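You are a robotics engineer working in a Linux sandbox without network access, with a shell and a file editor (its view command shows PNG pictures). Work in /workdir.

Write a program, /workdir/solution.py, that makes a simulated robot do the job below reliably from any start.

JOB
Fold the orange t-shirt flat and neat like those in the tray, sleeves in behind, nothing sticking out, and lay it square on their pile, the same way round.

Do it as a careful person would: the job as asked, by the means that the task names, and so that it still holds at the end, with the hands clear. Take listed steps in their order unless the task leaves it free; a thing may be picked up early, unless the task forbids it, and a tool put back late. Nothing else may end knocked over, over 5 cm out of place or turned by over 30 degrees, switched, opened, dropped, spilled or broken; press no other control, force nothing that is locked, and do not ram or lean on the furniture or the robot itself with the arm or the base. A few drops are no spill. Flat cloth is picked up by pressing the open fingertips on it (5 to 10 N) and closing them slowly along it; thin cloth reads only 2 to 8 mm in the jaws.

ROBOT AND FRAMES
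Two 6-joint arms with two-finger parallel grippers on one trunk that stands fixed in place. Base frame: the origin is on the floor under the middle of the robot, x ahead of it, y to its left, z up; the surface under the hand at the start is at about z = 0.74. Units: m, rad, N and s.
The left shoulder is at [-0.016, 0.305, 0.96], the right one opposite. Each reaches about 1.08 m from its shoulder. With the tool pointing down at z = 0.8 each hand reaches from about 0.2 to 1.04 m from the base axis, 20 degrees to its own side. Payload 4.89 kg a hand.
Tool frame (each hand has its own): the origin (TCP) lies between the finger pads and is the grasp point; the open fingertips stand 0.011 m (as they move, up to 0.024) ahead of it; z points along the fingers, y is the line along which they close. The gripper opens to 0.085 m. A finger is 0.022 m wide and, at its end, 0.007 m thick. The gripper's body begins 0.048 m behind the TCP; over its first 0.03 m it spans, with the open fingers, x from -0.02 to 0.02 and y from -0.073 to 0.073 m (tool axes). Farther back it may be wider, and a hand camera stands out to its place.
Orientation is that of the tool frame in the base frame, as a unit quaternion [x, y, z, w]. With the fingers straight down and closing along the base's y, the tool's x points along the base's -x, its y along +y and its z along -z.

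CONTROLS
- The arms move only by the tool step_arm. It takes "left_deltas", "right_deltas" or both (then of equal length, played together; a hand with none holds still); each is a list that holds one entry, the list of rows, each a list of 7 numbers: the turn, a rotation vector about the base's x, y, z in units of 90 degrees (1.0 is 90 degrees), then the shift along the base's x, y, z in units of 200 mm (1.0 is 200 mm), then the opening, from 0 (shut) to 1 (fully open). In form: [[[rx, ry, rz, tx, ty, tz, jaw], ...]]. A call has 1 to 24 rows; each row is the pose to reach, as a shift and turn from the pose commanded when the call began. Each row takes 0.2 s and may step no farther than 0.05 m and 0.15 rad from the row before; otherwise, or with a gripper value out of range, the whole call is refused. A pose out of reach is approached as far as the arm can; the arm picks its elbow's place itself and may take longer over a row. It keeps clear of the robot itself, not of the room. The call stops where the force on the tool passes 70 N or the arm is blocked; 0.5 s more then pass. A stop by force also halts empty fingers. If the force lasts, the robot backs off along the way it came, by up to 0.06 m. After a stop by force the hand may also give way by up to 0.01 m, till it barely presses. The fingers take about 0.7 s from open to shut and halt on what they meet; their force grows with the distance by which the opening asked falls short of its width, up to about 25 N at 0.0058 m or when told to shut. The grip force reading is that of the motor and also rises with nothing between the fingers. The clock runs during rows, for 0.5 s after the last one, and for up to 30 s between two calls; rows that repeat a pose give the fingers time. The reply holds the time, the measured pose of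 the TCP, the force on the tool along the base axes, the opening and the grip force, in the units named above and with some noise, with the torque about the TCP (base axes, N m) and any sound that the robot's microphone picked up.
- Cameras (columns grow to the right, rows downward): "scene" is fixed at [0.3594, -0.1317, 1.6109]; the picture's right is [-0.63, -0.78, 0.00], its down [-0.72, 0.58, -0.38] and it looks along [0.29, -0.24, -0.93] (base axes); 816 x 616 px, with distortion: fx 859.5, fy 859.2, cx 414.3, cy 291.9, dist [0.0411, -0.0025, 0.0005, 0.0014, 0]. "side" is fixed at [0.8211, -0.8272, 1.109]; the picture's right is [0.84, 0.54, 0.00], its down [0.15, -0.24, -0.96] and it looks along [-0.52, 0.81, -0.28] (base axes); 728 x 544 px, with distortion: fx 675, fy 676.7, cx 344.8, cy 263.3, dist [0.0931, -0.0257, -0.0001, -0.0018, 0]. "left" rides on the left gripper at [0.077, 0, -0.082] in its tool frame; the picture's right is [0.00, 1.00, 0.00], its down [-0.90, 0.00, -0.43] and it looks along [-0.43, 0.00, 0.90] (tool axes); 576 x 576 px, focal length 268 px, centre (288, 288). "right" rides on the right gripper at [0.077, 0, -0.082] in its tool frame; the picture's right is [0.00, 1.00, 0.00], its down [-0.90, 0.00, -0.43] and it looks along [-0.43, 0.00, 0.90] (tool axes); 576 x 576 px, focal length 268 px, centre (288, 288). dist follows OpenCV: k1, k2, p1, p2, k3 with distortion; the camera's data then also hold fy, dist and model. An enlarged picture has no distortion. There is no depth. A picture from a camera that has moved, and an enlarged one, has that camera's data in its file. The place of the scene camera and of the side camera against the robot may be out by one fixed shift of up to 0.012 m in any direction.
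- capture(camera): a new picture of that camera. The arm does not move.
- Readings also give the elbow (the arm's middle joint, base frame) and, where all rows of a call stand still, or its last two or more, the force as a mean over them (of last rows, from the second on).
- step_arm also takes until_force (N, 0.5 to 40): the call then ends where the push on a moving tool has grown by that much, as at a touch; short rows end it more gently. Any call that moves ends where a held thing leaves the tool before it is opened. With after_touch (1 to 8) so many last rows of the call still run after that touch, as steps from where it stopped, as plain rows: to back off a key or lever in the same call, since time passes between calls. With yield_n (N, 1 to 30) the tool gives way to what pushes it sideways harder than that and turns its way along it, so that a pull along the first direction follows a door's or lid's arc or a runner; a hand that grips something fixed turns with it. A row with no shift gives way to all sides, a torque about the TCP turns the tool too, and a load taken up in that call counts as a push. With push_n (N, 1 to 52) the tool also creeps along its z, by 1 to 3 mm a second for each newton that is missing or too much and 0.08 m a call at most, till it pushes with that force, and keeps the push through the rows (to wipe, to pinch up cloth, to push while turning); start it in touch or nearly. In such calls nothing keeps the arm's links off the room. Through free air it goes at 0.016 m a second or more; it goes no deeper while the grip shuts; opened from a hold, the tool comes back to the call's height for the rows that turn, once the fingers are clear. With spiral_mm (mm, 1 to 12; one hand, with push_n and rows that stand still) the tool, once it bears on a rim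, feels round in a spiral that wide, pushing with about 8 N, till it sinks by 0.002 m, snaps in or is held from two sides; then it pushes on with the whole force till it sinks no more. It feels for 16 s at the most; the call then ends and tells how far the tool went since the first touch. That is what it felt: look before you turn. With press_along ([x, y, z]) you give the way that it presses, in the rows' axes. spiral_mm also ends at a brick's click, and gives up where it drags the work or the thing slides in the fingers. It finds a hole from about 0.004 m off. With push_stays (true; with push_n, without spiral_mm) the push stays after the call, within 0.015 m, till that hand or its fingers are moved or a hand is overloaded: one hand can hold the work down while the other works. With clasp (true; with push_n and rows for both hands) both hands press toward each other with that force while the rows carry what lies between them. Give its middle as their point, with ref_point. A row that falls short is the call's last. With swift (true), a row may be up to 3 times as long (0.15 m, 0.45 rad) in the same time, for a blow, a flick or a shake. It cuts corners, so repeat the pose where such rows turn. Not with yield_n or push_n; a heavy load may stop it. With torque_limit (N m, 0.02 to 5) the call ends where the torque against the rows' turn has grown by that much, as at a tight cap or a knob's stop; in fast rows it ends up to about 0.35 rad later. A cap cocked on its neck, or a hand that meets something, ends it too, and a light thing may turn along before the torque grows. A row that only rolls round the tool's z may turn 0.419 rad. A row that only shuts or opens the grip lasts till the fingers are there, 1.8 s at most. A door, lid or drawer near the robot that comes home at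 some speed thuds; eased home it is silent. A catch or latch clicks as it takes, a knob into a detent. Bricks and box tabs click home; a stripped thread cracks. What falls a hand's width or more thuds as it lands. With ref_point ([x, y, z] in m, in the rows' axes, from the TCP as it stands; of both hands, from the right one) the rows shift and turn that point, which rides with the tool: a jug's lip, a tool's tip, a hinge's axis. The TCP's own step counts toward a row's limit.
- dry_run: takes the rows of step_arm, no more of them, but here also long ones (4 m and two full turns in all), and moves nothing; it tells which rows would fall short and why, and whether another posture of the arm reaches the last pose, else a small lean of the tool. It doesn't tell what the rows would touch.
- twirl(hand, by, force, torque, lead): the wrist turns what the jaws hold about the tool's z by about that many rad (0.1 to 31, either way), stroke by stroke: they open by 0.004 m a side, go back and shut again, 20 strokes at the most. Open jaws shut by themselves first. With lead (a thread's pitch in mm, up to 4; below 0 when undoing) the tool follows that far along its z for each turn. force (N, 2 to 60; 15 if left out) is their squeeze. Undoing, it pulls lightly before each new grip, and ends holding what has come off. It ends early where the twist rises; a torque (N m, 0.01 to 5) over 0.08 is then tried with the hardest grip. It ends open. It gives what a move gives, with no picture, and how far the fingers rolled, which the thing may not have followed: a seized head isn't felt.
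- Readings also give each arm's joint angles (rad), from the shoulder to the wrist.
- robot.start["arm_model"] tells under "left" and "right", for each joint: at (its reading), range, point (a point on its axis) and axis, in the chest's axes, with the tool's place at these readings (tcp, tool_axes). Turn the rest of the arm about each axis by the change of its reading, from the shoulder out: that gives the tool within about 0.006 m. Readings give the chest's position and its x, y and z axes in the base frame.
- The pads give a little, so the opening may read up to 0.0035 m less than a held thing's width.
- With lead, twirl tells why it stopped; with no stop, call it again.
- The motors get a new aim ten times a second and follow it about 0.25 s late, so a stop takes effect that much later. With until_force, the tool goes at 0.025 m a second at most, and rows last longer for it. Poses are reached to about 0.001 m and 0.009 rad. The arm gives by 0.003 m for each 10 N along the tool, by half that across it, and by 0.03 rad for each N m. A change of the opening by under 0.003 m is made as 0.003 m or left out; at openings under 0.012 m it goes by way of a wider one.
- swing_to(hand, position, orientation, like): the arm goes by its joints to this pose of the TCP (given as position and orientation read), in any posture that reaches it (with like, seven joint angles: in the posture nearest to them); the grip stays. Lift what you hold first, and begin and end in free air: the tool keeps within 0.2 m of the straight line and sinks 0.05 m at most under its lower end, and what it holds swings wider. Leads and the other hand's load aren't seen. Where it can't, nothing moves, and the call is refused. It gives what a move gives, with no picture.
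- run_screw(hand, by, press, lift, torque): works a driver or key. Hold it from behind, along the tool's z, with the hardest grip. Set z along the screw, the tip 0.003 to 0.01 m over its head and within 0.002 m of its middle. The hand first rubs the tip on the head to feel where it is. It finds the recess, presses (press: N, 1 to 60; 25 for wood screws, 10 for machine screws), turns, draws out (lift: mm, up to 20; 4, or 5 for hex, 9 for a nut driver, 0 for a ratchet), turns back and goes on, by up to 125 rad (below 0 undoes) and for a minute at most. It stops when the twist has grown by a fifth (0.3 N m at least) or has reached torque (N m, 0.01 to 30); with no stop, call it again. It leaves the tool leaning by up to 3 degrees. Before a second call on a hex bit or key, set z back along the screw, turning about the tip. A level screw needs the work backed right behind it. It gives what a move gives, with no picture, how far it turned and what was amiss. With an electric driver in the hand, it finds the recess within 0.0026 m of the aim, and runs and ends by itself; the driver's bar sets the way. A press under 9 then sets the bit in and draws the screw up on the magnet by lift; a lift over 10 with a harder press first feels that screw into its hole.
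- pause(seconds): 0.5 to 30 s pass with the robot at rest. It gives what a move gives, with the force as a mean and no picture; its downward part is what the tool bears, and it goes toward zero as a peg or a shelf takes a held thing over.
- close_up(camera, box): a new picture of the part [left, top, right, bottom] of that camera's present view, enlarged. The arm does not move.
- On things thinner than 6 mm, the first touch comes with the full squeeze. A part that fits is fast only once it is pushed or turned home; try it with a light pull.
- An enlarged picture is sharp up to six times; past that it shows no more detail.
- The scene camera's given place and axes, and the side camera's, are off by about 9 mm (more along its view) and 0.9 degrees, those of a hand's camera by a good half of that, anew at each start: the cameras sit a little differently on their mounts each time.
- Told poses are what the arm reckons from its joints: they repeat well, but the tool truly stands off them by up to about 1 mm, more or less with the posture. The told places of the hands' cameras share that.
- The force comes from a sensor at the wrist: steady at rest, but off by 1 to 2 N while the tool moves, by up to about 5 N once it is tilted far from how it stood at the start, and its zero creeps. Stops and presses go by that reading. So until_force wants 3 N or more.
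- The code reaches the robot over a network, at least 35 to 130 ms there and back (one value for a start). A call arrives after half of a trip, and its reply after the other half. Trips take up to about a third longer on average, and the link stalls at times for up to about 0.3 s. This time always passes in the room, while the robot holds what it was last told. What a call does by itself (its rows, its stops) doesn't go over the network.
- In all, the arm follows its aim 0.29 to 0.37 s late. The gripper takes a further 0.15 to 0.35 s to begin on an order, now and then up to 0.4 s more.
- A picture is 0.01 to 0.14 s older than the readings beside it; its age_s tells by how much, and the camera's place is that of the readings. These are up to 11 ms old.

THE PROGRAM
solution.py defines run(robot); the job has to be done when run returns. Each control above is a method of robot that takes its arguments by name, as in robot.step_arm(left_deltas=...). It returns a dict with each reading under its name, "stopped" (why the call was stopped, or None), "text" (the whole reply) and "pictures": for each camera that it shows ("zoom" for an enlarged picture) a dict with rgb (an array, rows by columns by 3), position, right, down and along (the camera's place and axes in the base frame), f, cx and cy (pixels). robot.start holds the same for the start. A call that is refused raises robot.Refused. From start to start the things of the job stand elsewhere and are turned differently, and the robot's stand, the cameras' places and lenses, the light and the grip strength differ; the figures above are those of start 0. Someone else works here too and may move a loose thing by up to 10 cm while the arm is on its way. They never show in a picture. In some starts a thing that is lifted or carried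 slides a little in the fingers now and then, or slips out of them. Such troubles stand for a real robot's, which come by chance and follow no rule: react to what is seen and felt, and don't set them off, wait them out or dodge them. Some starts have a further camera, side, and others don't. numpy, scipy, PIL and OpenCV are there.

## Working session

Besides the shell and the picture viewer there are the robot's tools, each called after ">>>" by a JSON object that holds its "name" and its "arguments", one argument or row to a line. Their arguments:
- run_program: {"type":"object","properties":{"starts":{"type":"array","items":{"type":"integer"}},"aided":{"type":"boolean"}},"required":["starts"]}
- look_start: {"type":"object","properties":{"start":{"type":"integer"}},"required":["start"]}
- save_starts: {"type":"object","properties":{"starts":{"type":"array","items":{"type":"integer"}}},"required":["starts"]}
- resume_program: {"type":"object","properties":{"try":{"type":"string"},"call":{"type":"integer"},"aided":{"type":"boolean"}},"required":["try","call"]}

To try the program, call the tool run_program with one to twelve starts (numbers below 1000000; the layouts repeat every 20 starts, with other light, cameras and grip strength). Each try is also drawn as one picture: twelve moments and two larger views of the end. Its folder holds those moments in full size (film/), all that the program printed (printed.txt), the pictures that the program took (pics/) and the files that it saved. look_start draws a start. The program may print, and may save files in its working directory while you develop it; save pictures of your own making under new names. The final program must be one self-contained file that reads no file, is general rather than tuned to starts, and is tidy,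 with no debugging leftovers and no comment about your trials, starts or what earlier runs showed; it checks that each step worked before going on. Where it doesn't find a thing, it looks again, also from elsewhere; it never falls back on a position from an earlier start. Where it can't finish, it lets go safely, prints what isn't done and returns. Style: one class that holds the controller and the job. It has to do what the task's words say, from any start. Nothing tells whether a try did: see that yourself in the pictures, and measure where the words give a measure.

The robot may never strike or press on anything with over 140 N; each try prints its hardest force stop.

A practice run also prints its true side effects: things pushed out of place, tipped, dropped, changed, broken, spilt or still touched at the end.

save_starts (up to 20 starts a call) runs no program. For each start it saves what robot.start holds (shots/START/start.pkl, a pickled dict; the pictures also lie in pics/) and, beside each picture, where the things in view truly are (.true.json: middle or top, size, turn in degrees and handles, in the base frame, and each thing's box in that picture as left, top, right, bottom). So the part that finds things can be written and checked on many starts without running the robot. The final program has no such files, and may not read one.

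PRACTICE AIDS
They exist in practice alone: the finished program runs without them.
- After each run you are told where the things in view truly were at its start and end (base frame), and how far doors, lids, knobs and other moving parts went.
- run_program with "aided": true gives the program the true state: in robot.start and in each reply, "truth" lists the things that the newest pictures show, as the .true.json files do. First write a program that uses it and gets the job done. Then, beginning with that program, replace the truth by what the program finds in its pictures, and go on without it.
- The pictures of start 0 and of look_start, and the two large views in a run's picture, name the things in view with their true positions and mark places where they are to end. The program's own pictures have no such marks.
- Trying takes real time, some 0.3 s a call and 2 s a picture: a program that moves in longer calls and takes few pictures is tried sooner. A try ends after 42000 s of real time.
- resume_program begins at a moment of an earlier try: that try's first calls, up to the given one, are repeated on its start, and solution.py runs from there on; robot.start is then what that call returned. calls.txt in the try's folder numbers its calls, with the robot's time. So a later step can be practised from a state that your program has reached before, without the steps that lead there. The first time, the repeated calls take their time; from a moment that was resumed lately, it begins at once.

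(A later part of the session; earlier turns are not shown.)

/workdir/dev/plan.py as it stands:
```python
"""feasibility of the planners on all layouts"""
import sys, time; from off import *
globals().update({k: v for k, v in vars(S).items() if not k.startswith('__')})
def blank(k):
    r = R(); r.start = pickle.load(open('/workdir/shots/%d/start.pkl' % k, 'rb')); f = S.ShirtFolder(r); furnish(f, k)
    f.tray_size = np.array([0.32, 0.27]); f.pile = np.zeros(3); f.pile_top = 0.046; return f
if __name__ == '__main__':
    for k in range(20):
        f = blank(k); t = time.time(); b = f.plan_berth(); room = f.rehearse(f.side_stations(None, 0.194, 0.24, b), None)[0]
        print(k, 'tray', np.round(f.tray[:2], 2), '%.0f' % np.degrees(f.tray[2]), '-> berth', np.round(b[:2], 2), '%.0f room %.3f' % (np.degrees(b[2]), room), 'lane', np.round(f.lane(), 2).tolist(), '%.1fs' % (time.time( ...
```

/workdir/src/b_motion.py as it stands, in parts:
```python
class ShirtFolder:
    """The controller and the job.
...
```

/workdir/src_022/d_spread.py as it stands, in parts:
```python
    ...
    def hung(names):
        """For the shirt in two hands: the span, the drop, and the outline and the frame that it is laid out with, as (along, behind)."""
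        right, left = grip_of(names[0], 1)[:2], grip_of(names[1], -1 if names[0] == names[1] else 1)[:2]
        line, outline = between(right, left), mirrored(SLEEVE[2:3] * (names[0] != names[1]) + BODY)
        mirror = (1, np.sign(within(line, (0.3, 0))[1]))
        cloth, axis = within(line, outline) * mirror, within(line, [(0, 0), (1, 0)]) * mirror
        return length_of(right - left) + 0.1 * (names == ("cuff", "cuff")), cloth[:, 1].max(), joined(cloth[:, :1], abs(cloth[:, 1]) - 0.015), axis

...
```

View /workdir/view/maps.png

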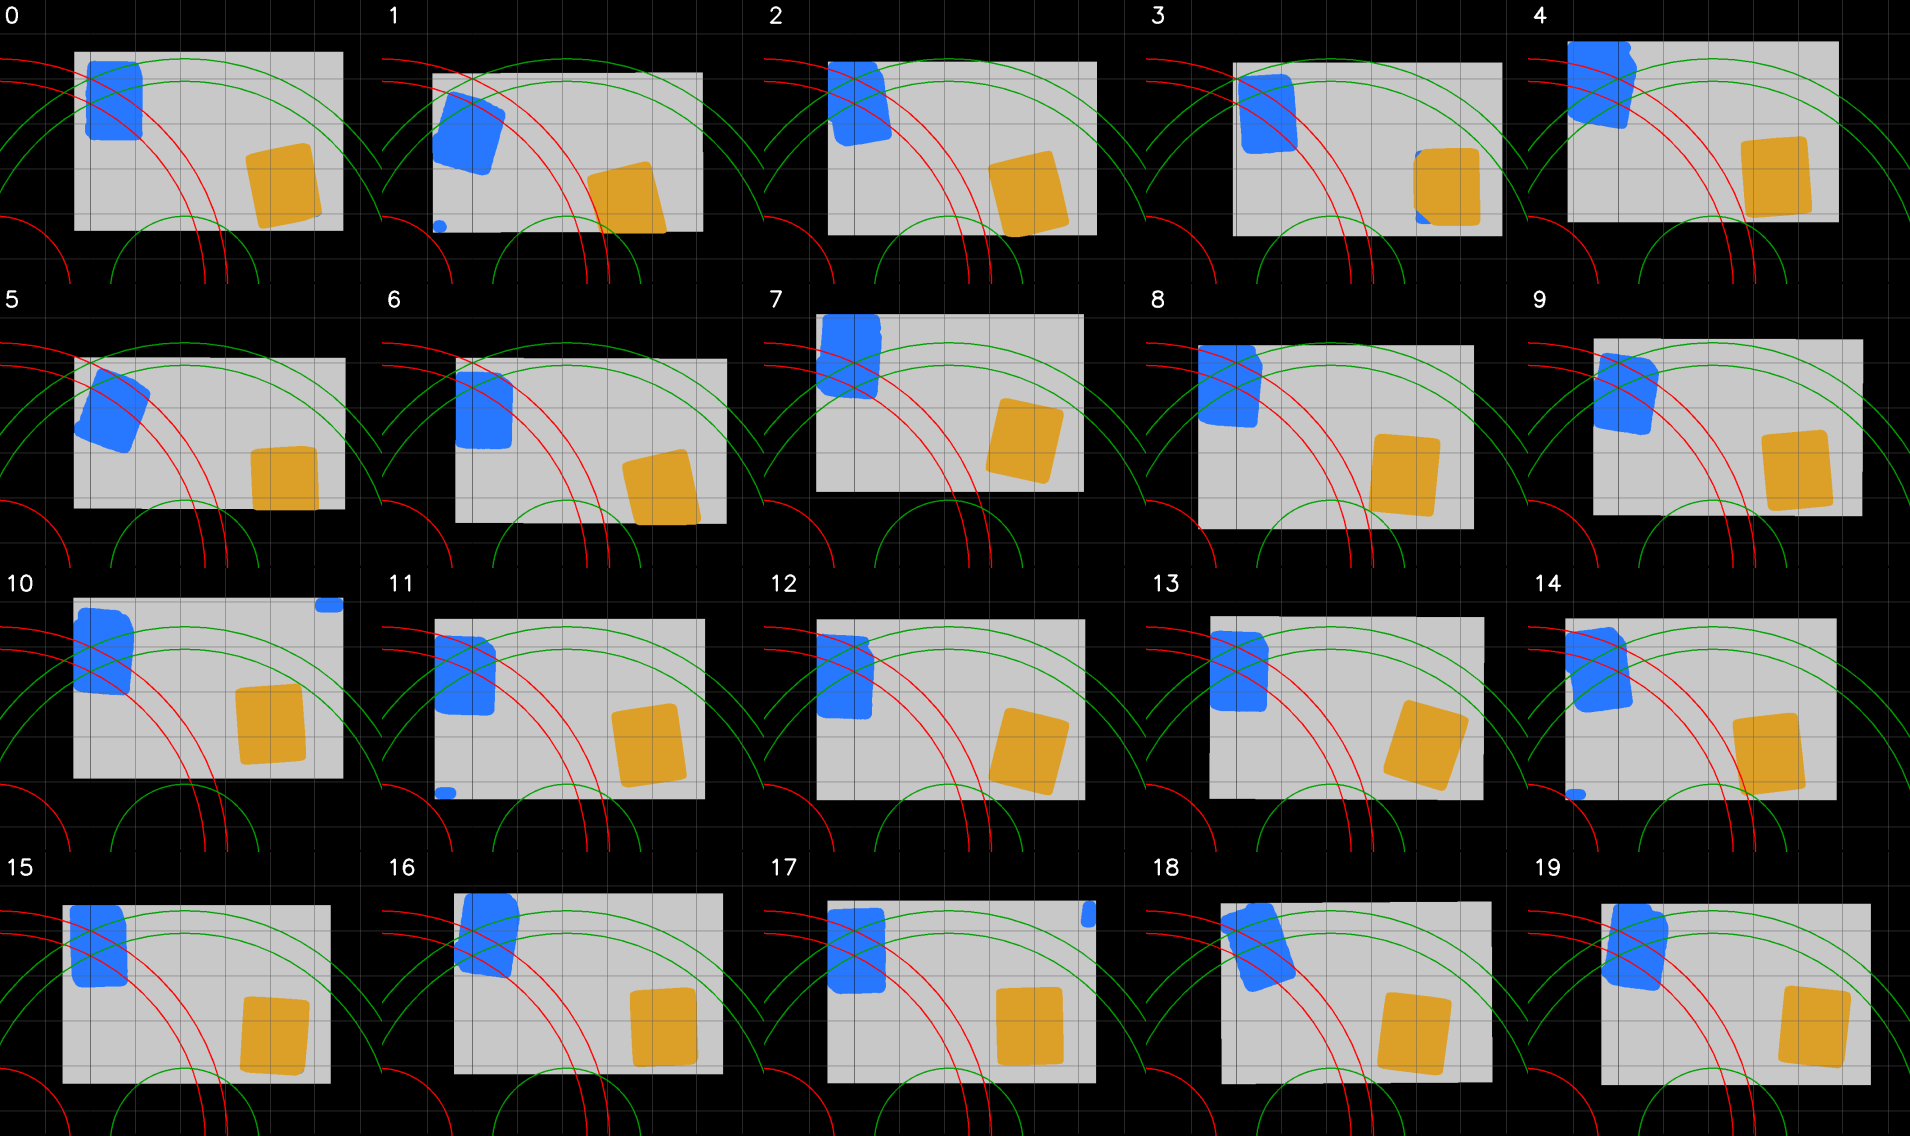

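```bash
cd /workdir && cat dev/sim.py; cat dev/simall.sh
```

```text
"""Kinematic stand-in with a drawn table and a scripted shirt; exercises code paths, planners and row limits."""
import pickle, json, glob, numpy as np, sys, importlib.util, os, cv2, time
from scipy.spatial.transform import Rotation as Rot
spec = importlib.util.spec_from_file_location('s', '/workdir/solution.py'); S = importlib.util.module_from_spec(spec); spec.loader.exec_module(S)
sys.path.insert(0, '/workdir/dev')
def maps(k):
    m = pickle.load(open('/workdir/dev/maps.pkl', 'rb'))[k]
    return {n: np.unpackbits(v)[:S.MAP_SIZE[0] * S.MAP_SIZE[1]].reshape(S.MAP_SIZE[::-1]) > 0 for n, v in m.items()}
def heap(k):
    for f in glob.glob(f'/workdir/shots/{k}/pics/*.true.json'):
        for t in json.load(open(f))['things']:
            if t['name'] == 'orange t-shirt': return np.array(t['centre'][:2])
def rect(a, b): return S.rectangle(np.array([a, b]))
def disc(c, r): return np.array(c) + r * S.heading(np.arange(0, 6.28, 0.3))
OR, WH = (215, 110, 50), (240, 235, 230)
def printed(frame): return [(S.placed(frame, disc((.34, 0), .04)), WH), (S.placed(frame, rect(.012, .125) + (.282, 0)), WH)]
def tee(frame, up):
    return [(S.placed(frame, S.mirrored(S.HEM_AND_SIDE + S.SLEEVE[1:] + S.YOKE[1:])), OR)] + (printed(frame) if up else [])
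class Fake:
    class Refused(Exception): pass
    def __init__(self, k):
        self.start = pickle.load(open(f'/workdir/shots/{k}/start.pkl', 'rb')); self.s = dict(self.start); m = maps(k)
        self.top, self.things = m['top'], S.hulls([p for p in S.patches(m['things']) if cv2.contourArea(p) * S.CELL ** 2 > 0.01])
        self.tray = S.ShirtFolder.box(m['tray'], 0.0)[0]; self.home = self.tray.copy(); self.shirt = [(disc(heap(k), 0.1), OR)]; self.worst = {}; self.packet = []
    def draw(self):
        im = np.zeros((*S.MAP_SIZE[::-1], 3), np.uint8); im[:] = (150, 135, 125)
        im[self.top] = (135, 145, 130); im[self.things] = (80, 120, 170); im[S.drawn(S.placed(self.tray, rect(.32, .27)))] = (200, 170, 115)
        for poly, col in self.shirt: im[S.drawn(poly)] = col
        top = np.zeros_like(im); top[S.drawn(S.placed(self.tray, rect(.244, .215)))] = OR
        for poly, col in printed(S.shifted(self.tray, -.345)): top[S.drawn(poly)] = col
        return im, top
    def step_arm(self, left_deltas=None, right_deltas=None, swift=False, **kw):
        k = 3 if swift else 1; self.s['stopped'] = None
        assert not (swift and 'push_n' in kw)
        for h, d in (('left', left_deltas), ('right', right_deltas)):
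            if d is None: continue
            json.dumps(d); rows = np.array(d[0]); assert 1 <= len(rows) <= 24 and 0 <= rows[:, 6].min() and rows[:, 6].max() <= 1
            p = np.vstack([[0, 0, 0], rows[:, 3:6] * 0.2]); R = Rot.from_rotvec(np.vstack([[0, 0, 0], rows[:, :3] * np.pi / 2]))
            assert np.linalg.norm(np.diff(p, axis=0), axis=1).max() <= 0.05 * k, ('step', h, np.linalg.norm(np.diff(p, axis=0), axis=1))
            assert (R[1:] * R[:-1].inv()).magnitude().max() <= 0.15 * k, ('turn', h, (R[1:] * R[:-1].inv()).magnitude())
            pos = np.array(self.s[h + '_position']) + p[-1]
            if 'until_force' in kw and pos[2] < 0.745: pos[2] = 0.764; self.s['stopped'] = 'touch'
            elif kw.get('until_force') == 3: pos = pos - 0.6 * p[-1]; self.s['stopped'] = 'touch'
            for q, r in zip(np.array(self.s[h + '_position']) + p[1:], R[1:] * Rot.from_quat(self.s[h + '_orientation'])):
                b = np.array([0.06, 0.42 if h == 'left' else -0.42, 0.96]); w = q - 0.242 * r.apply([0, 0, 1]); D = np.linalg.norm((w - b)[:2])
                pan = np.arctan2(*(w - b)[1::-1]) - S.INWARD[h] * np.arcsin(min(1, .134 / D)); et = np.array([-np.sin(pan), np.cos(pan), 0])
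                l = np.cross(et, r.apply([0, 0, 1])); l /= np.linalg.norm(l); span = np.linalg.norm(w + .1 * l - S.INWARD[h] * .134 * et - b)
                q6 = abs(np.arctan2(np.cross(l, r.apply([1, 0, 0])) @ r.apply([0, 0, 1]), l @ r.apply([1, 0, 0])))
                for key, v in (('far', span - .815), ('near', .13 - span), ('inner', .15 - D), ('q6', q6 - 3.0)):
                    if v > 0 and v > self.worst.get((key, h[0], self.dev.stage), 0): self.worst[key, h[0], self.dev.stage] = round(float(v), 3)
            self.s[h + '_position'] = list(pos); self.s[h + '_orientation'] = list((R[-1] * Rot.from_quat(self.s[h + '_orientation'])).as_quat())
            self.s[h + '_width'] = max(rows[-1, 6] * 0.085, 0.006); n = len(rows)
        (a, ra), (b, rb) = (self.dev.balls(h, self.dev.at[h]) for h in S.HANDS)
        gap = (S.length_of(a[:, None] - b) - ra[:, None] - rb)[:-1, :-1].min()
        if gap < 0.0: self.worst['gap', self.dev.calls + 1] = round(float(gap), 3)
        self.s['time'] += 0.2 * n + 0.8
        return dict(self.s)
    def capture(self, camera):
        if camera not in S.HANDS: return dict(pictures={camera: self.start['pictures'][camera]})
        R = Rot.from_quat(self.s[camera + '_orientation']); e = np.array(self.s[camera + '_position']) + R.apply([0.077, 0, -0.082])
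        p = dict(position=e, right=R.apply([0, 1, 0]), down=R.apply([-.903, 0, -.4295]), along=R.apply([-.4295, 0, .903]), f=267.6, cx=288., cy=288.)
        out = None
        for im, z in zip(self.draw(), (0.743, 0.786)):
            H = np.array([[p['f'], 0, 287.5], [0, p['f'], 287.5], [0, 0, 1]]) @ np.array([p['right'], p['down'], p['along']]) @ [[0, -S.CELL, S.FAR - e[0]], [-S.CELL, 0, S.LEFT - e[1]], [0, 0, z - e[2]]]
            w = cv2.warpPerspective(im, H, (576, 576)); out = w if out is None else np.where(w[..., :1] > 100, w, out)
        return dict(pictures={camera: dict(p, rgb=np.clip(out + np.random.normal(0, 1.5, out.shape), 0, 255).astype(np.uint8))})
    def pause(self, seconds): return dict(self.s)
def script(fake, rng):
    D = S.Dev; D.save = False
    class T(D):
        def draw_out(self, hand, start, end, low):
            D.draw_out(self, hand, start, end, low)
            fake.shirt = [(S.placed(S.joined(end, S.bearing(start - end)), [(0, 0), (.3, .07), (.43, 0), (.25, -.07)]), OR)]
        def chose(self, cost, *rest):
            if len(self.history) > 8: raise SystemError('long')
            D.chose(self, cost, *rest); self.cost = cost
        def lay(self, name, hold, end, sense, *rest):
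            last = self.history[-1]; D.lay(self, name, hold, end, sense, *rest); name = 'apex' if last == 'ends' else name.replace('waist and ', ''); f = S.shifted(end, 0, 0, sense * S.QUARTER); note = ''
            if name == 'ends': fake.shirt = [(S.placed(f, [(0, .25), (0, -.25), (-.08, -.2), (-.27, 0), (-.1, .2)]), OR)]
            elif name == 'apex':
                kind, fake.up = rng.choice(['hem', 'hem', 'side', 'edis']), rng.random() < .5
                fake.frame = {'hem': S.shifted(f, .02, 0, np.pi), 'side': S.shifted(f, -.16, .2, -np.pi / 2), 'edis': S.shifted(f, -.16, -.2, np.pi / 2)}[kind]
                fake.shirt = tee(fake.frame, fake.up); note = kind
            else:
                line = S.between(*(S.within(fake.frame, hold['spots'][h]['xy']) for h in ('right', 'left')))
                reaches = S.within(line, S.mirrored(S.BODY))[:, 1]; bulk = np.sign(reaches[abs(reaches).argmax()])
                if name == 'waist': bulk = np.sign(S.within(line, (.4, 0))[1])
                flip = sense == bulk; fake.up = fake.up != flip
                pts = S.placed(end, S.within(line, [(0, 0), (1, 0)]) * (1, -1 if flip else 1))
                fake.frame = S.joined(pts[0], S.bearing(pts[1] - pts[0])); fake.shirt = tee(fake.frame, fake.up)
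                if name == 'waist':
                    fake.shirt[0] = (S.placed(fake.frame, S.mirrored([(.228, 0), (.228, .175), (.27, .18), (.3, .21), (.38, .2)] + S.YOKE)), OR)
            fake.story.append('%s%s%s%.0f(%.1f)' % (name.replace(' and ', '+'), note, '' if name == 'ends' else '^' if fake.up else '_', np.degrees(S.wrap(f[2])), self.cost))
        def fit_shirt(self, view):
            D.fit_shirt(self, view); im, top = fake.draw(); im = np.where(top[..., :1] > 0, top, im)[..., ::-1].copy()
            for h, col in (('left', (0, 0, 255)), ('right', (0, 160, 0))):
                for r in (.31, .926, 1.05): cv2.circle(im, tuple(S.cells(self.shoulder[h][:2]).astype(int).tolist()), int(r / S.CELL), col, 1)
            cv2.putText(im, '%s %s' % (self.number, fake.story[-1].replace('shoulder', 'sh') if fake.story else ''), (10, 130), 0, 1.3, (0, 0, 0), 3)
            cv2.imwrite('s%02d.jpg' % len(glob.glob('s*.jpg')), im[90:580, 50:780])
            if self.history[-1:] == ['ends']: fake.frame, fake.up = view['frame'], rng.random() < .5
        def move(self, stations, **options):
            out = D.move(self, stations, **options)
            if len(stations) == 7 and stations[0].get('right', {}).get('h') == -0.008: self.pushed = True
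            return out
        def find_tray(self):
            if getattr(self, 'pushed', False): fake.tray = self.tray.copy(); self.pushed = False; fake.story.append('push')
            return D.find_tray(self)
        def neat_on_pile(self):
            fake.shirt = []; fake.story.append('STACKED'); return True
        def open_up(self, view):
            if self.history.count("tips") > 1: raise SystemError("loop")
            D.open_up(self, view)
        def __init__(self, robot): fake.dev = self; D.__init__(self, robot)
    return T
if __name__ == '__main__':
    D0 = S.Dev
    for k in map(int, sys.argv[1:]):
        os.makedirs(f'/tmp/f_start{k}', exist_ok=True); os.chdir(f'/tmp/f_start{k}'); t = time.time(); os.system('rm -f s*.jpg')
        f = Fake(k % 20); f.story = []; S.Dev = D0; S.Dev = script(f, np.random.default_rng(k)); S.print = lambda *a, **kw: print(*a, **kw) if kw or 'CRASH' in a else None; S.run(f)
        tr = [l.split('TROUBLE')[1].strip() for l in open('log.txt') if 'TROUBLE' in l]
        print(k, 't %.0f cpu %.0f' % (f.s['time'], time.time() - t), *f.story[:14], f.worst or '', tr[:4] or '', np.round(f.tray - f.home, 3), flush=True)
cd /workdir; o=${1:-0}
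(timeout 560 python3 dev/sim.py $(seq $o 2 $((o+19))) > /tmp/a.txt 2>&1 &  timeout 560 python3 dev/sim.py $(seq $((o+1)) 2 $((o+19))) > /tmp/b.txt 2>&1; wait); cat /tmp/a.txt /tmp/b.txt | sort -n | sed 's/shoulder/sh/g' | cut -c1-330
```

```bash
cd /workdir && cat dev/finals.py; for k in 200 201 202 205 208 213 218; do grep -h "NEAT" runs/022_start$k/log.txt | cut -c1-900; grep -h "PILE" runs/022_start$k/log.txt | tail -1 | cut -c1-260; done; python3 dev/finals.py view/a.png 022_start200 022_start201 022_start205 022_start208 022_start213 022_start218
```

```text
"""final packets in the true pile frame: python3 finals.py out runs.."""
from off import *
globals().update({k: v for k, v in vars(S).items() if not k.startswith('__')})
ims=[]
for run in sys.argv[2:]:
    f=folder(run); ns=[m['n'] for m in f.meta.values() if m.get('tag')=='final' and m['cam']=='right']
    if not ns: continue
    n=ns[-2] if len(ns)>1 else ns[-1]; m=f.meta[n]; t=m['truth'].get('folded club shirt'); f.mount=m['mount']
    fr=m['frame'] if t is None else np.array([*t['centre'][:2],m['frame'][2]+wrap(np.radians(t['yaw'])-m['frame'][2],QUARTER)])
    im,to=in_frame(f,f.pic(n),fr,0.0008,(-.17,.17,-.15,.15),0.06)
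    for d,c in ((0,(0,255,0)),(.03,(0,0,255)),(-.05,(255,0,0))): cv2.polylines(im,[to(rectangle(np.array([.244,.215])+d))],True,c,1)
    s=m['truth'].get('orange t-shirt')
    if s:
        for p in to(within(fr,np.array(s['corners'])[:,:2])): cv2.circle(im,tuple(p.tolist()),4,(255,255,0),-1)
        for p in to(within(fr,np.array(s['own_corners']+[s['neck']])[:,:2])): cv2.circle(im,tuple(p.tolist()),3,(255,0,255),-1)
    cv2.putText(im,'%s top %s'%(run[9:],s and s['top_z']),(5,18),0,.6,(0,0,0),2); ims.append(im)
while len(ims)%4: ims.append(ims[0]*0)
cv2.imwrite(sys.argv[1],np.vstack([np.hstack(ims[i:i+4]) for i in range(0,len(ims),4)]))
[ 373.2  1915] NEAT True {'name': 'orange t-shirt', 'centre': [0.523, -0.465, 0.802], 'corners': [[0.661, -0.391, 0.799], [0.434, -0.355, 0.8], [0.401, -0.522, 0.828], [0.646, -0.565, 0.801]], 'top_z': 0.841, 'own_corners': [[0.626, -0.426, 0.791], [0.595, -0.45, 0.788], [0.538, -0.409, 0.787], [0.562, -0.483, 0.804]], 'lies_open': 0.27, 'neck': [0.647, -0.509, 0.788]}
[ 338.7  1713] PILE [ 0.541 -0.473] -9.2 [0.226 0.201] ([0.544, -0.471, 0.776], -98.0) tray [ 0.542 -0.477 -0.149] [0.324 0.273] ([0.542, -0.478, 0.747], -99.0)
[ 284.1  1622] NEAT True {'name': 'orange t-shirt', 'centre': [0.421, -0.263, 0.801], 'corners': [[0.548, -0.183, 0.808], [0.317, -0.164, 0.798], [0.306, -0.33, 0.818], [0.53, -0.375, 0.797]], 'top_z': 0.846, 'own_corners': [[0.528, -0.247, 0.788], [0.517, -0.272, 0.788], [0.429, -0.209, 0.793], [0.461, -0.279, 0.799]], 'lies_open': 0.26, 'neck': [0.543, -0.293, 0.788]}
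[ 244.2  1293] PILE [ 0.433 -0.271] -6.1 [0.225 0.202] ([0.435, -0.27, 0.776], -95.0) tray [ 0.443 -0.276 -0.088] [0.311 0.275] ([0.434, -0.277, 0.747], -96.0)
[1171.9  5010] PILE [ 0.424 -0.447] 11.0 [0.225 0.205] ([0.425, -0.443, 0.776], -78.0) tray [ 0.465 -0.438  0.144] [0.275 0.271] ([0.442, -0.441, 0.747], -82.0)
[1179.6  5639] NEAT True {'name': 'orange t-shirt', 'centre': [0.533, -0.402, 0.8], 'corners': [[0.665, -0.341, 0.797], [0.451, -0.274, 0.806], [0.404, -0.452, 0.812], [0.617, -0.535, 0.802]], 'top_z': 0.83, 'own_corners': [[0.651, -0.38, 0.788], [0.638, -0.437, 0.788], [0.581, -0.345, 0.787], [0.553, -0.401, 0.805]], 'lies_open': 0.28, 'neck': [0.645, -0.46, 0.795]}
[1140.5  5402] PILE [ 0.541 -0.411] -16.6 [0.225 0.202] ([0.543, -0.409, 0.776], -105.0) tray [ 0.541 -0.416 -0.279] [0.33  0.281] ([0.54, -0.415, 0.747], -107.0)
[ 320.2  1771] NEAT True {'name': 'orange t-shirt', 'centre': [0.528, -0.438, 0.8], 'corners': [[0.67, -0.366, 0.798], [0.428, -0.349, 0.799], [0.403, -0.516, 0.805], [0.646, -0.536, 0.807]], 'top_z': 0.822, 'own_corners': [[0.662, -0.411, 0.788], [0.617, -0.416, 0.788], [0.534, -0.386, 0.787], [0.545, -0.464, 0.802]], 'lies_open': 0.25, 'neck': [0.645, -0.475, 0.798]}
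[ 285.6  1533] PILE [ 0.545 -0.449] -3.8 [0.226 0.202] ([0.547, -0.447, 0.776], -93.0) tray [ 0.546 -0.453 -0.058] [0.319 0.27 ] ([0.545, -0.454, 0.747], -94.0)
[ 638.8  3297] NEAT True {'name': 'orange t-shirt', 'centre': [0.708, -0.449, 0.801], 'corners': [[0.851, -0.445, 0.797], [0.663, -0.316, 0.799], [0.568, -0.439, 0.813], [0.765, -0.591, 0.806]], 'top_z': 0.827, 'own_corners': [[0.798, -0.49, 0.794], [0.808, -0.467, 0.788], [0.77, -0.419, 0.787], [0.702, -0.506, 0.799]], 'lies_open': 0.24, 'neck': [0.798, -0.545, 0.793]}
[ 606.2  3077] PILE [ 0.706 -0.464] -37.0 [0.226 0.203] ([0.709, -0.464, 0.776], -125.0) tray [ 0.705 -0.468 -0.635] [0.318 0.269] ([0.704, -0.469, 0.747], -127.0)
[ 726.3  3412] NEAT True {'name': 'orange t-shirt', 'centre': [0.589, -0.482, 0.8], 'corners': [[0.736, -0.447, 0.806], [0.534, -0.349, 0.81], [0.446, -0.502, 0.818], [0.649, -0.622, 0.798]], 'top_z': 0.838, 'own_corners': [[0.709, -0.489, 0.791], [0.66, -0.521, 0.788], [0.642, -0.429, 0.787], [0.624, -0.504, 0.796]], 'lies_open': 0.28, 'neck': [0.699, -0.56, 0.788]}
[ 688.5  3182] PILE [ 0.6   -0.497] -28.1 [0.226 0.202] ([0.604, -0.496, 0.776], -117.0) tray [ 0.6   -0.501 -0.486] [0.326 0.275] ([0.6, -0.501, 0.747], -118.0)
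```

View /workdir/view/a.png

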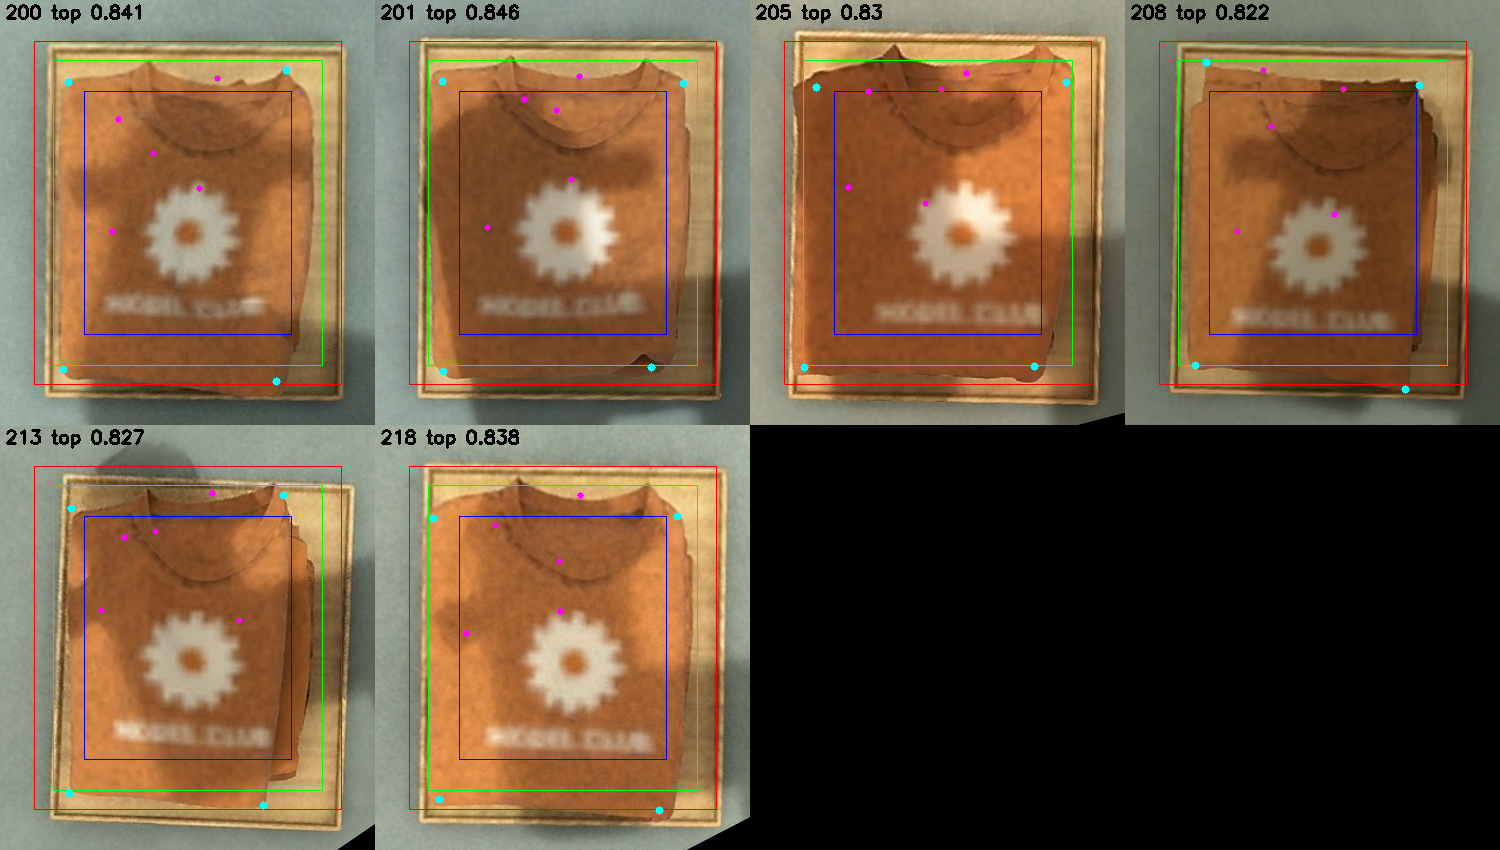

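```bash
cd /workdir && for k in 200 201 202 205 206 208 209 210 213 218; do grep -hE "CHOSE|span" runs/022_start$k/log.txt | awk '{ if ($0 ~ /CHOSE/) {s=$0; sub(/.*CHOSE /,"",s); sub(/ cost.*/,"",s); gsub(/ and /,"+",s); name=s} else {v=$NF; if (v>0) print name, v} }'; done | sort | awk '{a[$1]=a[$1]" "$2} END {for (k in a) print k, a[k]}'; cd dev; python3 -c "
from plan import *
for n in [('hem','hem'),('hem','cuff'),('shoulder','shoulder'),('hem','shoulder'),('cuff','cuff'),('waist','waist')]: print(n, np.round(ShirtFolder.hung(n)[:2],3))
"; grep -n -B12 "too little" ../runs/022_start218/log.txt | cut -c1-250 | head -60
```

```text
hem+hem  0.313 0.319
cuff+cuff  0.481 0.482 0.487 0.492 0.499 0.499 0.507 0.522 0.523 0.524 0.527 0.531 0.543
hem+shoulder  0.359 0.364 0.392 0.399 0.402 0.404 0.405 0.407 0.410 0.411 0.412 0.412 0.413 0.416 0.419 0.423 0.423
waist+waist  0.281 0.299 0.306 0.312 0.312 0.316 0.321 0.325 0.326
cuff+hem  0.317 0.334 0.361 0.362 0.363 0.366 0.372 0.375 0.378 0.388 0.391 0.392 0.393 0.404 0.408 0.409 0.424 0.457
shoulder+shoulder  0.234 0.243 0.252 0.256 0.257 0.258 0.259 0.260 0.261 0.261 0.262 0.264 0.267 0.267
ends  0.425 0.438 0.462 0.466 0.472 0.478 0.486 0.488 0.506 0.516 0.517 0.517 0.518 0.518 0.520 0.526 0.528 0.529 0.532 0.535 0.537 0.539 0.547 0.550 0.551 0.553 0.558 0.571 0.573 0.576
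('hem', 'hem') [0.3   0.457]
('hem', 'cuff') [0.375 0.46 ]
('shoulder', 'shoulder') [0.256 0.416]
('hem', 'shoulder') [0.399 0.404]
('cuff', 'cuff') [0.5  0.39]
('waist', 'waist') [0.296 0.243]
309-[ 654.0  3082]   #320 right_d,swift rows 4 dt 1.5  | r [0.645, -0.492, 1.186] w0.0852 F[-0.7, -0.3, -0.4]
310-[ 654.0  3083] SLID [ 0.601 -0.502 -0.486]
311-[ 655.2  3083]   #322 right_d,swift rows 2 dt 1.2  | r [0.643, -0.501, 1.186] w0.0852 F[-0.1, -0.2, -0.2]
312-[ 655.2  3084] PIC 104 pile corners [[0.684, -0.201, 0.742], [0.373, -0.257, 0.741], [0.322, -0.219, 0.742], [0.727, -0.109, 0.741]] neck [0.538, -0.267, 0.742] open 0.51 top 0.77
313-[ 655.2  3084] PILE [ 0.6   -0.497] -28.2 [0.226 0.202] ([0.604, -0.496, 0.776], -117.0) tray [ 0.6   -0.501 -0.487] [0.326 0.276] ([0.6, -0.501, 0.747], -118.0)
314-[ 657.1  3085]   #324 right_d,swift rows 5 dt 1.9  | r [0.545, -0.135, 1.185] w0.0852 F[-0.4, -0.7, 0.0]
315-[ 658.9  3087]   #326 right_d,swift rows 4 dt 1.8  | r [0.628, -0.199, 0.925] w0.0423 F[-0.2, -0.7, -0.6]
316-[ 658.9  3088] PIC 106 hover corners [[0.684, -0.201, 0.742], [0.373, -0.257, 0.741], [0.322, -0.219, 0.742], [0.727, -0.109, 0.741]] neck [0.538, -0.267, 0.742] open 0.51 top 0.77
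317-[ 661.0  3089]   #328 left_de,swift rows 6 dt 2.1  | l [0.594, -0.018, 0.924] w0.0428 F[-0.2, 0.4, -0.2]
318-[ 662.1  3090]   #329 left_de,right_d rows 2 dt 1.1  | l [0.595, -0.017, 0.875] w0.0428 F[-1.1, 0.5, 0.3] | r [0.628, -0.199, 0.875] w0.0423 F[0.0, -0.3, 0.1]
319-[ 666.9  3100]   #330 left_de,right_d,until_f rows 6 dt 4.8  | l [0.595, -0.017, 0.772] w0.0428 F[-1.0, 0.2, 0.6] | r [0.628, -0.198, 0.772] w0.0423 F[-0.5, -0.6, 0.1]
320-[ 669.9  3143]   #331 left_de,right_d,push_n,press_a rows 11 dt 3.0  | l [0.596, -0.017, 0.768] w0.0044 F[-0.4, -0.7, 8.4] | r [0.629, -0.199, 0.77] w0.0044 F[0.0, -1.6, 8.0]
321:[ 669.9  3143] TROUBLE the left hand holds too little cloth
```

```bash
cd /workdir && cat dev/ballcheck.py; cat dev/colours.py; cat src/x_base.py | head -40
```

```text
import sys; sys.path.insert(0,'/workdir/dev')
import caps, numpy as np
from plan import *
D=caps.load(); hit=np.array([s[2] for s in D])>0; f=blank(0); out=[]
for i,h in enumerate(HANDS):
    p=np.array([s[i][0] for s in D]); R=np.array([s[i][1] for s in D]); tip=p+FINGERTIP*R[...,2]
    f.tool_axes=lambda hand,spot: (R[...,0],R[...,2])
    out.append(f.balls(h,dict(xy=tip[:,:2],h=tip[:,2]-f.table)))
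(a,r),(b,_)=out; G=length_of(a[:,:-1,None]-b[:,None,:-1])-r[:-1,None]-r[:-1]; n=len(r)-1
G[:,-5:,-5:]=1; g=G.min((1,2)); k=G.reshape(len(g),-1).argmin(1)
print(n+1,np.round(np.percentile(g[hit],[0,1,10,50,90,99,100])*1000,1))
for j in range(n):
    m=hit&((k//n==j)|(k%n==j))
    if m.any(): print(j,m.sum(),np.round(np.percentile(g[m],[0,10,50,90,100])*1000))
from off import *
import glob,json
from tubs import truth
globals().update({k: v for k, v in vars(S).items() if not k.startswith('__')})
def start_view(k):
    r=R(); r.start=pickle.load(open('/workdir/shots/%d/start.pkl'%k,'rb')); f=S.ShirtFolder(r); p=r.start['pictures']['right']; p['position']=np.array(p['position'])
    f.middle=np.array(truth(k,'orange t-shirt')['centre'][:2]); f.learn_tint(p); return f,p
if __name__=='__main__':
  out=[]
  for k in sorted(int(d.split('/')[-1]) for d in glob.glob('/workdir/shots/*')):
    f,p=start_view(k); t=truth(k,'shirt tray')
    if t is None: continue
    fr=np.array([*t['centre'][:2],np.radians(t['yaw'])]); fr[2]=wrap(fr[2]+QUARTER,np.pi); p['hand']='right'
    box=lambda a,b: drawn(placed(fr,rectangle(np.array([a,b]))))
    vp,vw=f.flatten(p,.046),f.flatten(p,.005); rp,rw=rgb_map(f,p,.046),rgb_map(f,p,.005)
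    pile=box(.17,.15)&vp['seen']&~morphed(vp['yellow']<.2,cv2.MORPH_DILATE,.012)
    wood=box(.3,.25)&~box(.28,.26)&vw['seen']&~morphed(vw['warm']+.5*vw['yellow']>.55,cv2.MORPH_DILATE,.0) if 0 else box(.3,.24)&~box(.275,.3)&vw['seen']
    for name,m,v,rgb in (('pile',pile,vp,rp),('wood',wood,vw,rw)):
        if m.sum()>50: i=np.random.choice(m.sum(),min(m.sum(),300),replace=False); out.append((k,name,v['warm'][m][i],v['yellow'][m][i],rgb[m][i]))
  im=np.full((700,1600,3),255,np.uint8)
  for k,name,w,y,rgb in out:
    for a,b,c in zip(w,y,rgb): cv2.circle(im,(int(a*1000)+100+800*(c[2]>=248),700-int(b*1000)),1,(0,0,255) if name=='pile' else (255,0,0),-1)
  for o in (0,800):
    for x in np.arange(0,.71,.1): cv2.line(im,(o+100+int(x*1000),0),(o+100+int(x*1000),700),(180,180,180)); cv2.line(im,(o,700-int(x*1000)),(o+800,700-int(x*1000)),(180,180,180)); cv2.putText(im,'%.1f'%x,(o+100+int(x*1000),695),0,.5,(0,0,0)); cv2.putText(im,'%.1f'%x,(o+60,700-int(x*1000)),0,.5,(0,0,0))
  cv2.imwrite('/workdir/view/a.png',im); print(len(out))


def restore(robot, run="009_start8", cls=None):
    """A Dev for a resumed try, with the calibration and maps of an earlier run."""
    k = int(run.split("start")[-1]) % 20
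    first = pickle.load(open("/workdir/shots/%d/start.pkl" % k, "rb"))
    for key in ("arm_model", "chest position"): robot.start.setdefault(key, first[key])
    robot.start["pictures"] = first["pictures"]
    d = (cls or Dev)(robot)
    pk = pickle.load(open("/workdir/runs/%s/meta.pkl" % run, "rb")); meta = {m["n"]: m for m in pk["meta"]}
    d.tint, d.mount, d.table, d.pile_top = pk["tint"], pk["meta"][-1]["mount"], pk["meta"][-1]["table"], 0.045
    d.middle = (np.array(first["left_position"]) + first["right_position"])[:2] / 2 + (0.15, -0.1)
    it = iter([20, 21, 22, 23]); keep = d.photo
    def old(*a, **k):
        n = next(it); return dict(meta[n], hand="right", rgb=cv2.imread("/workdir/runs/%s/p%03d.jpg" % (run, n))[..., ::-1].copy())
    d.photo = old; d.survey(); d.photo = keep
    d.now = robot.start["time"]
    for hand in HANDS:
        position, turn = d.sent[hand]; tip = position + turn.apply([0, 0, FINGERTIP]); x = turn.apply([1, 0, 0])
        d.at[hand].update(xy=tip[:2], h=tip[2] - d.table, yaw=bearing(-x[:2]), jaw=float(np.clip(robot.start[hand + "_width"] / 0.085, 0, 1)) * (robot.start[hand + "_width"] > 0.02))
    return d

def run(robot):
    d = restore(robot, BASE)
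    try: experiment(d)
    except Exception as e:
        d.log(traceback.format_exc()); print("CRASH", repr(e)[:150])
    with open("meta.pkl", "wb") as f: pickle.dump(dict(meta=d.meta, tint=d.tint), f)

def turn_over(d, xy, target, jaw=0.4, lean=0.5, pre=0.0, closing=None, land=0.012, rise=0.36, camera_out=False):
    way, distance = bearing(target - xy), length_of(target - xy); ahead = heading(way)
    pan = d.reach("right", xy, 0)[0]
    yaw = way + (0 if camera_out else np.pi) if closing is None else d.grip("right", xy, closing)["yaw"]
    if abs(wrap(yaw - pan)) > TWIST: yaw += np.pi
    d.pinch({"right": dict(xy=xy, h=0.0, yaw=pan + wrap(yaw - pan), jaw=jaw, lean=-pre * ahead)})
    path = []
    for share, up in ((0.12, 0.6), (0.5, 1.0), (0.85, 0.6), (1, 0)):
        path.append(dict(xy=xy + share * (target - xy), h=max(land + 0.008 * lean, up * rise * distance + 0.006), speed=0.2, lean=(share * (lean + pre) - pre) * ahead))
    low = path[-1]["h"]
    path += [dict(xy=target + 0.002 * ahead, jaw=0.35, rows=3, speed=0.2), dict(xy=target + 0.004 * ahead, rows=2, speed=0.2),
```

```bash
cd /workdir && for k in 200 201 202 205 208 213 218; do echo $k; awk '/STACK/{s=1} /ADVANCE/{s=0} s && (/push_n/ || /TROUBLE/ || /span/)' runs/022_start$k/log.txt | sed 's/left_de,right_d,//; s/F\[[^]]*\]//g' | cut -c1-170; grep -h "JUDGE" runs/022_start$k/log.txt | tail -1 | sed 's/.*halved//' | cut -c1-200; done; ls runs/022_start208/*.pkl
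```

```text
200
[ 354.6  1766]   #182 push_n,press_a rows 11 dt 2.9  | l [0.403, -0.043, 0.768] w0.0065  | r [0.578, 0.031, 0.769] w0.0073 
[ 358.4  1810] span 0.000
 (array([ 0.42736595, -0.14744935,  0.39922784]), np.float64(0.20202223387072793), np.float64(0.2574886416626642))
201
[ 258.8  1353]   #142 push_n,press_a rows 11 dt 2.9  | l [0.642, -0.297, 0.769] w0.0060  | r [0.823, -0.263, 0.77] w0.0072 
[ 263.8  1426] span 0.000
[ 322.7  1668] TROUBLE the tray could not be slid into place
 (array([ 0.64709586, -0.40406587,  0.1948684 ]), np.float64(0.1973511339618464), np.float64(0.252080283516305))
202
[1185.9  5060]   #582 push_n,press_a rows 11 dt 2.9  | l [0.426, 0.015, 0.769] w0.0052  | r [0.604, 0.081, 0.769] w0.0060 
[1190.5  5112] span 0.000
[1194.3  5165] TROUBLE a move was refused: row 1 steps farther than a row can; nothing moved
 (array([ 0.44475496, -0.0897347 ,  0.3610392 ]), np.float64(0.20659530793831607), np.float64(0.2572583819183231))
205
[1120.9  5358]   #523 push_n,press_a rows 11 dt 3.0  | l [0.634, 0.001, 0.768] w0.0048  | r [0.606, -0.174, 0.769] w0.0068 
[1120.9  5358] TROUBLE the left hand holds too little cloth
[1159.3  5467]   #549 push_n,press_a rows 11 dt 3.0  | l [0.649, 0.002, 0.768] w0.0068  | r [0.616, -0.161, 0.768] w0.0064 
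[1164.2  5534] span 0.000
 (array([ 0.54986063,  0.03803144, -1.76486479]), np.float64(0.19492587708733755), np.float64(0.2598659185795858))
208
[ 299.6  1589]   #163 push_n,press_a rows 11 dt 2.9  | l [0.323, 0.023, 0.768] w0.0055  | r [0.487, 0.085, 0.768] w0.0069 
[ 304.2  1650] span 0.000
 (array([ 0.34389012, -0.08026339,  0.36081617]), np.float64(0.19038338600073318), np.float64(0.2439831013041718))
213
[ 620.5  3134]   #317 push_n,press_a rows 11 dt 3.5  | l [0.366, 0.008, 0.768] w0.0075  | r [0.547, 0.042, 0.769] w0.0067 
[ 624.6  3189] span 0.000
 (array([ 0.36786567, -0.09786619,  0.18900931]), np.float64(0.19935399805567555), np.float64(0.2535975604689855))
218
[ 669.9  3143]   #331 push_n,press_a rows 11 dt 3.0  | l [0.596, -0.017, 0.768] w0.0044  | r [0.629, -0.199, 0.77] w0.0044 
[ 669.9  3143] TROUBLE the left hand holds too little cloth
[ 702.9  3230]   #357 push_n,press_a rows 11 dt 2.9  | l [0.604, -0.014, 0.768] w0.0065  | r [0.637, -0.183, 0.769] w0.0060 
[ 706.8  3276] span 0.000
[ 766.7  3482] TROUBLE the tray could not be slid into place
 (array([ 0.49845275, -0.01728982, -1.37839181]), np.float64(0.20084212992202308), np.float64(0.263971965075747))
runs/022_start208/meta.pkl
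runs/022_start208/state1.pkl
runs/022_start208/state113.pkl
runs/022_start208/state134.pkl
runs/022_start208/state69.pkl
runs/022_start208/state91.pkl
```

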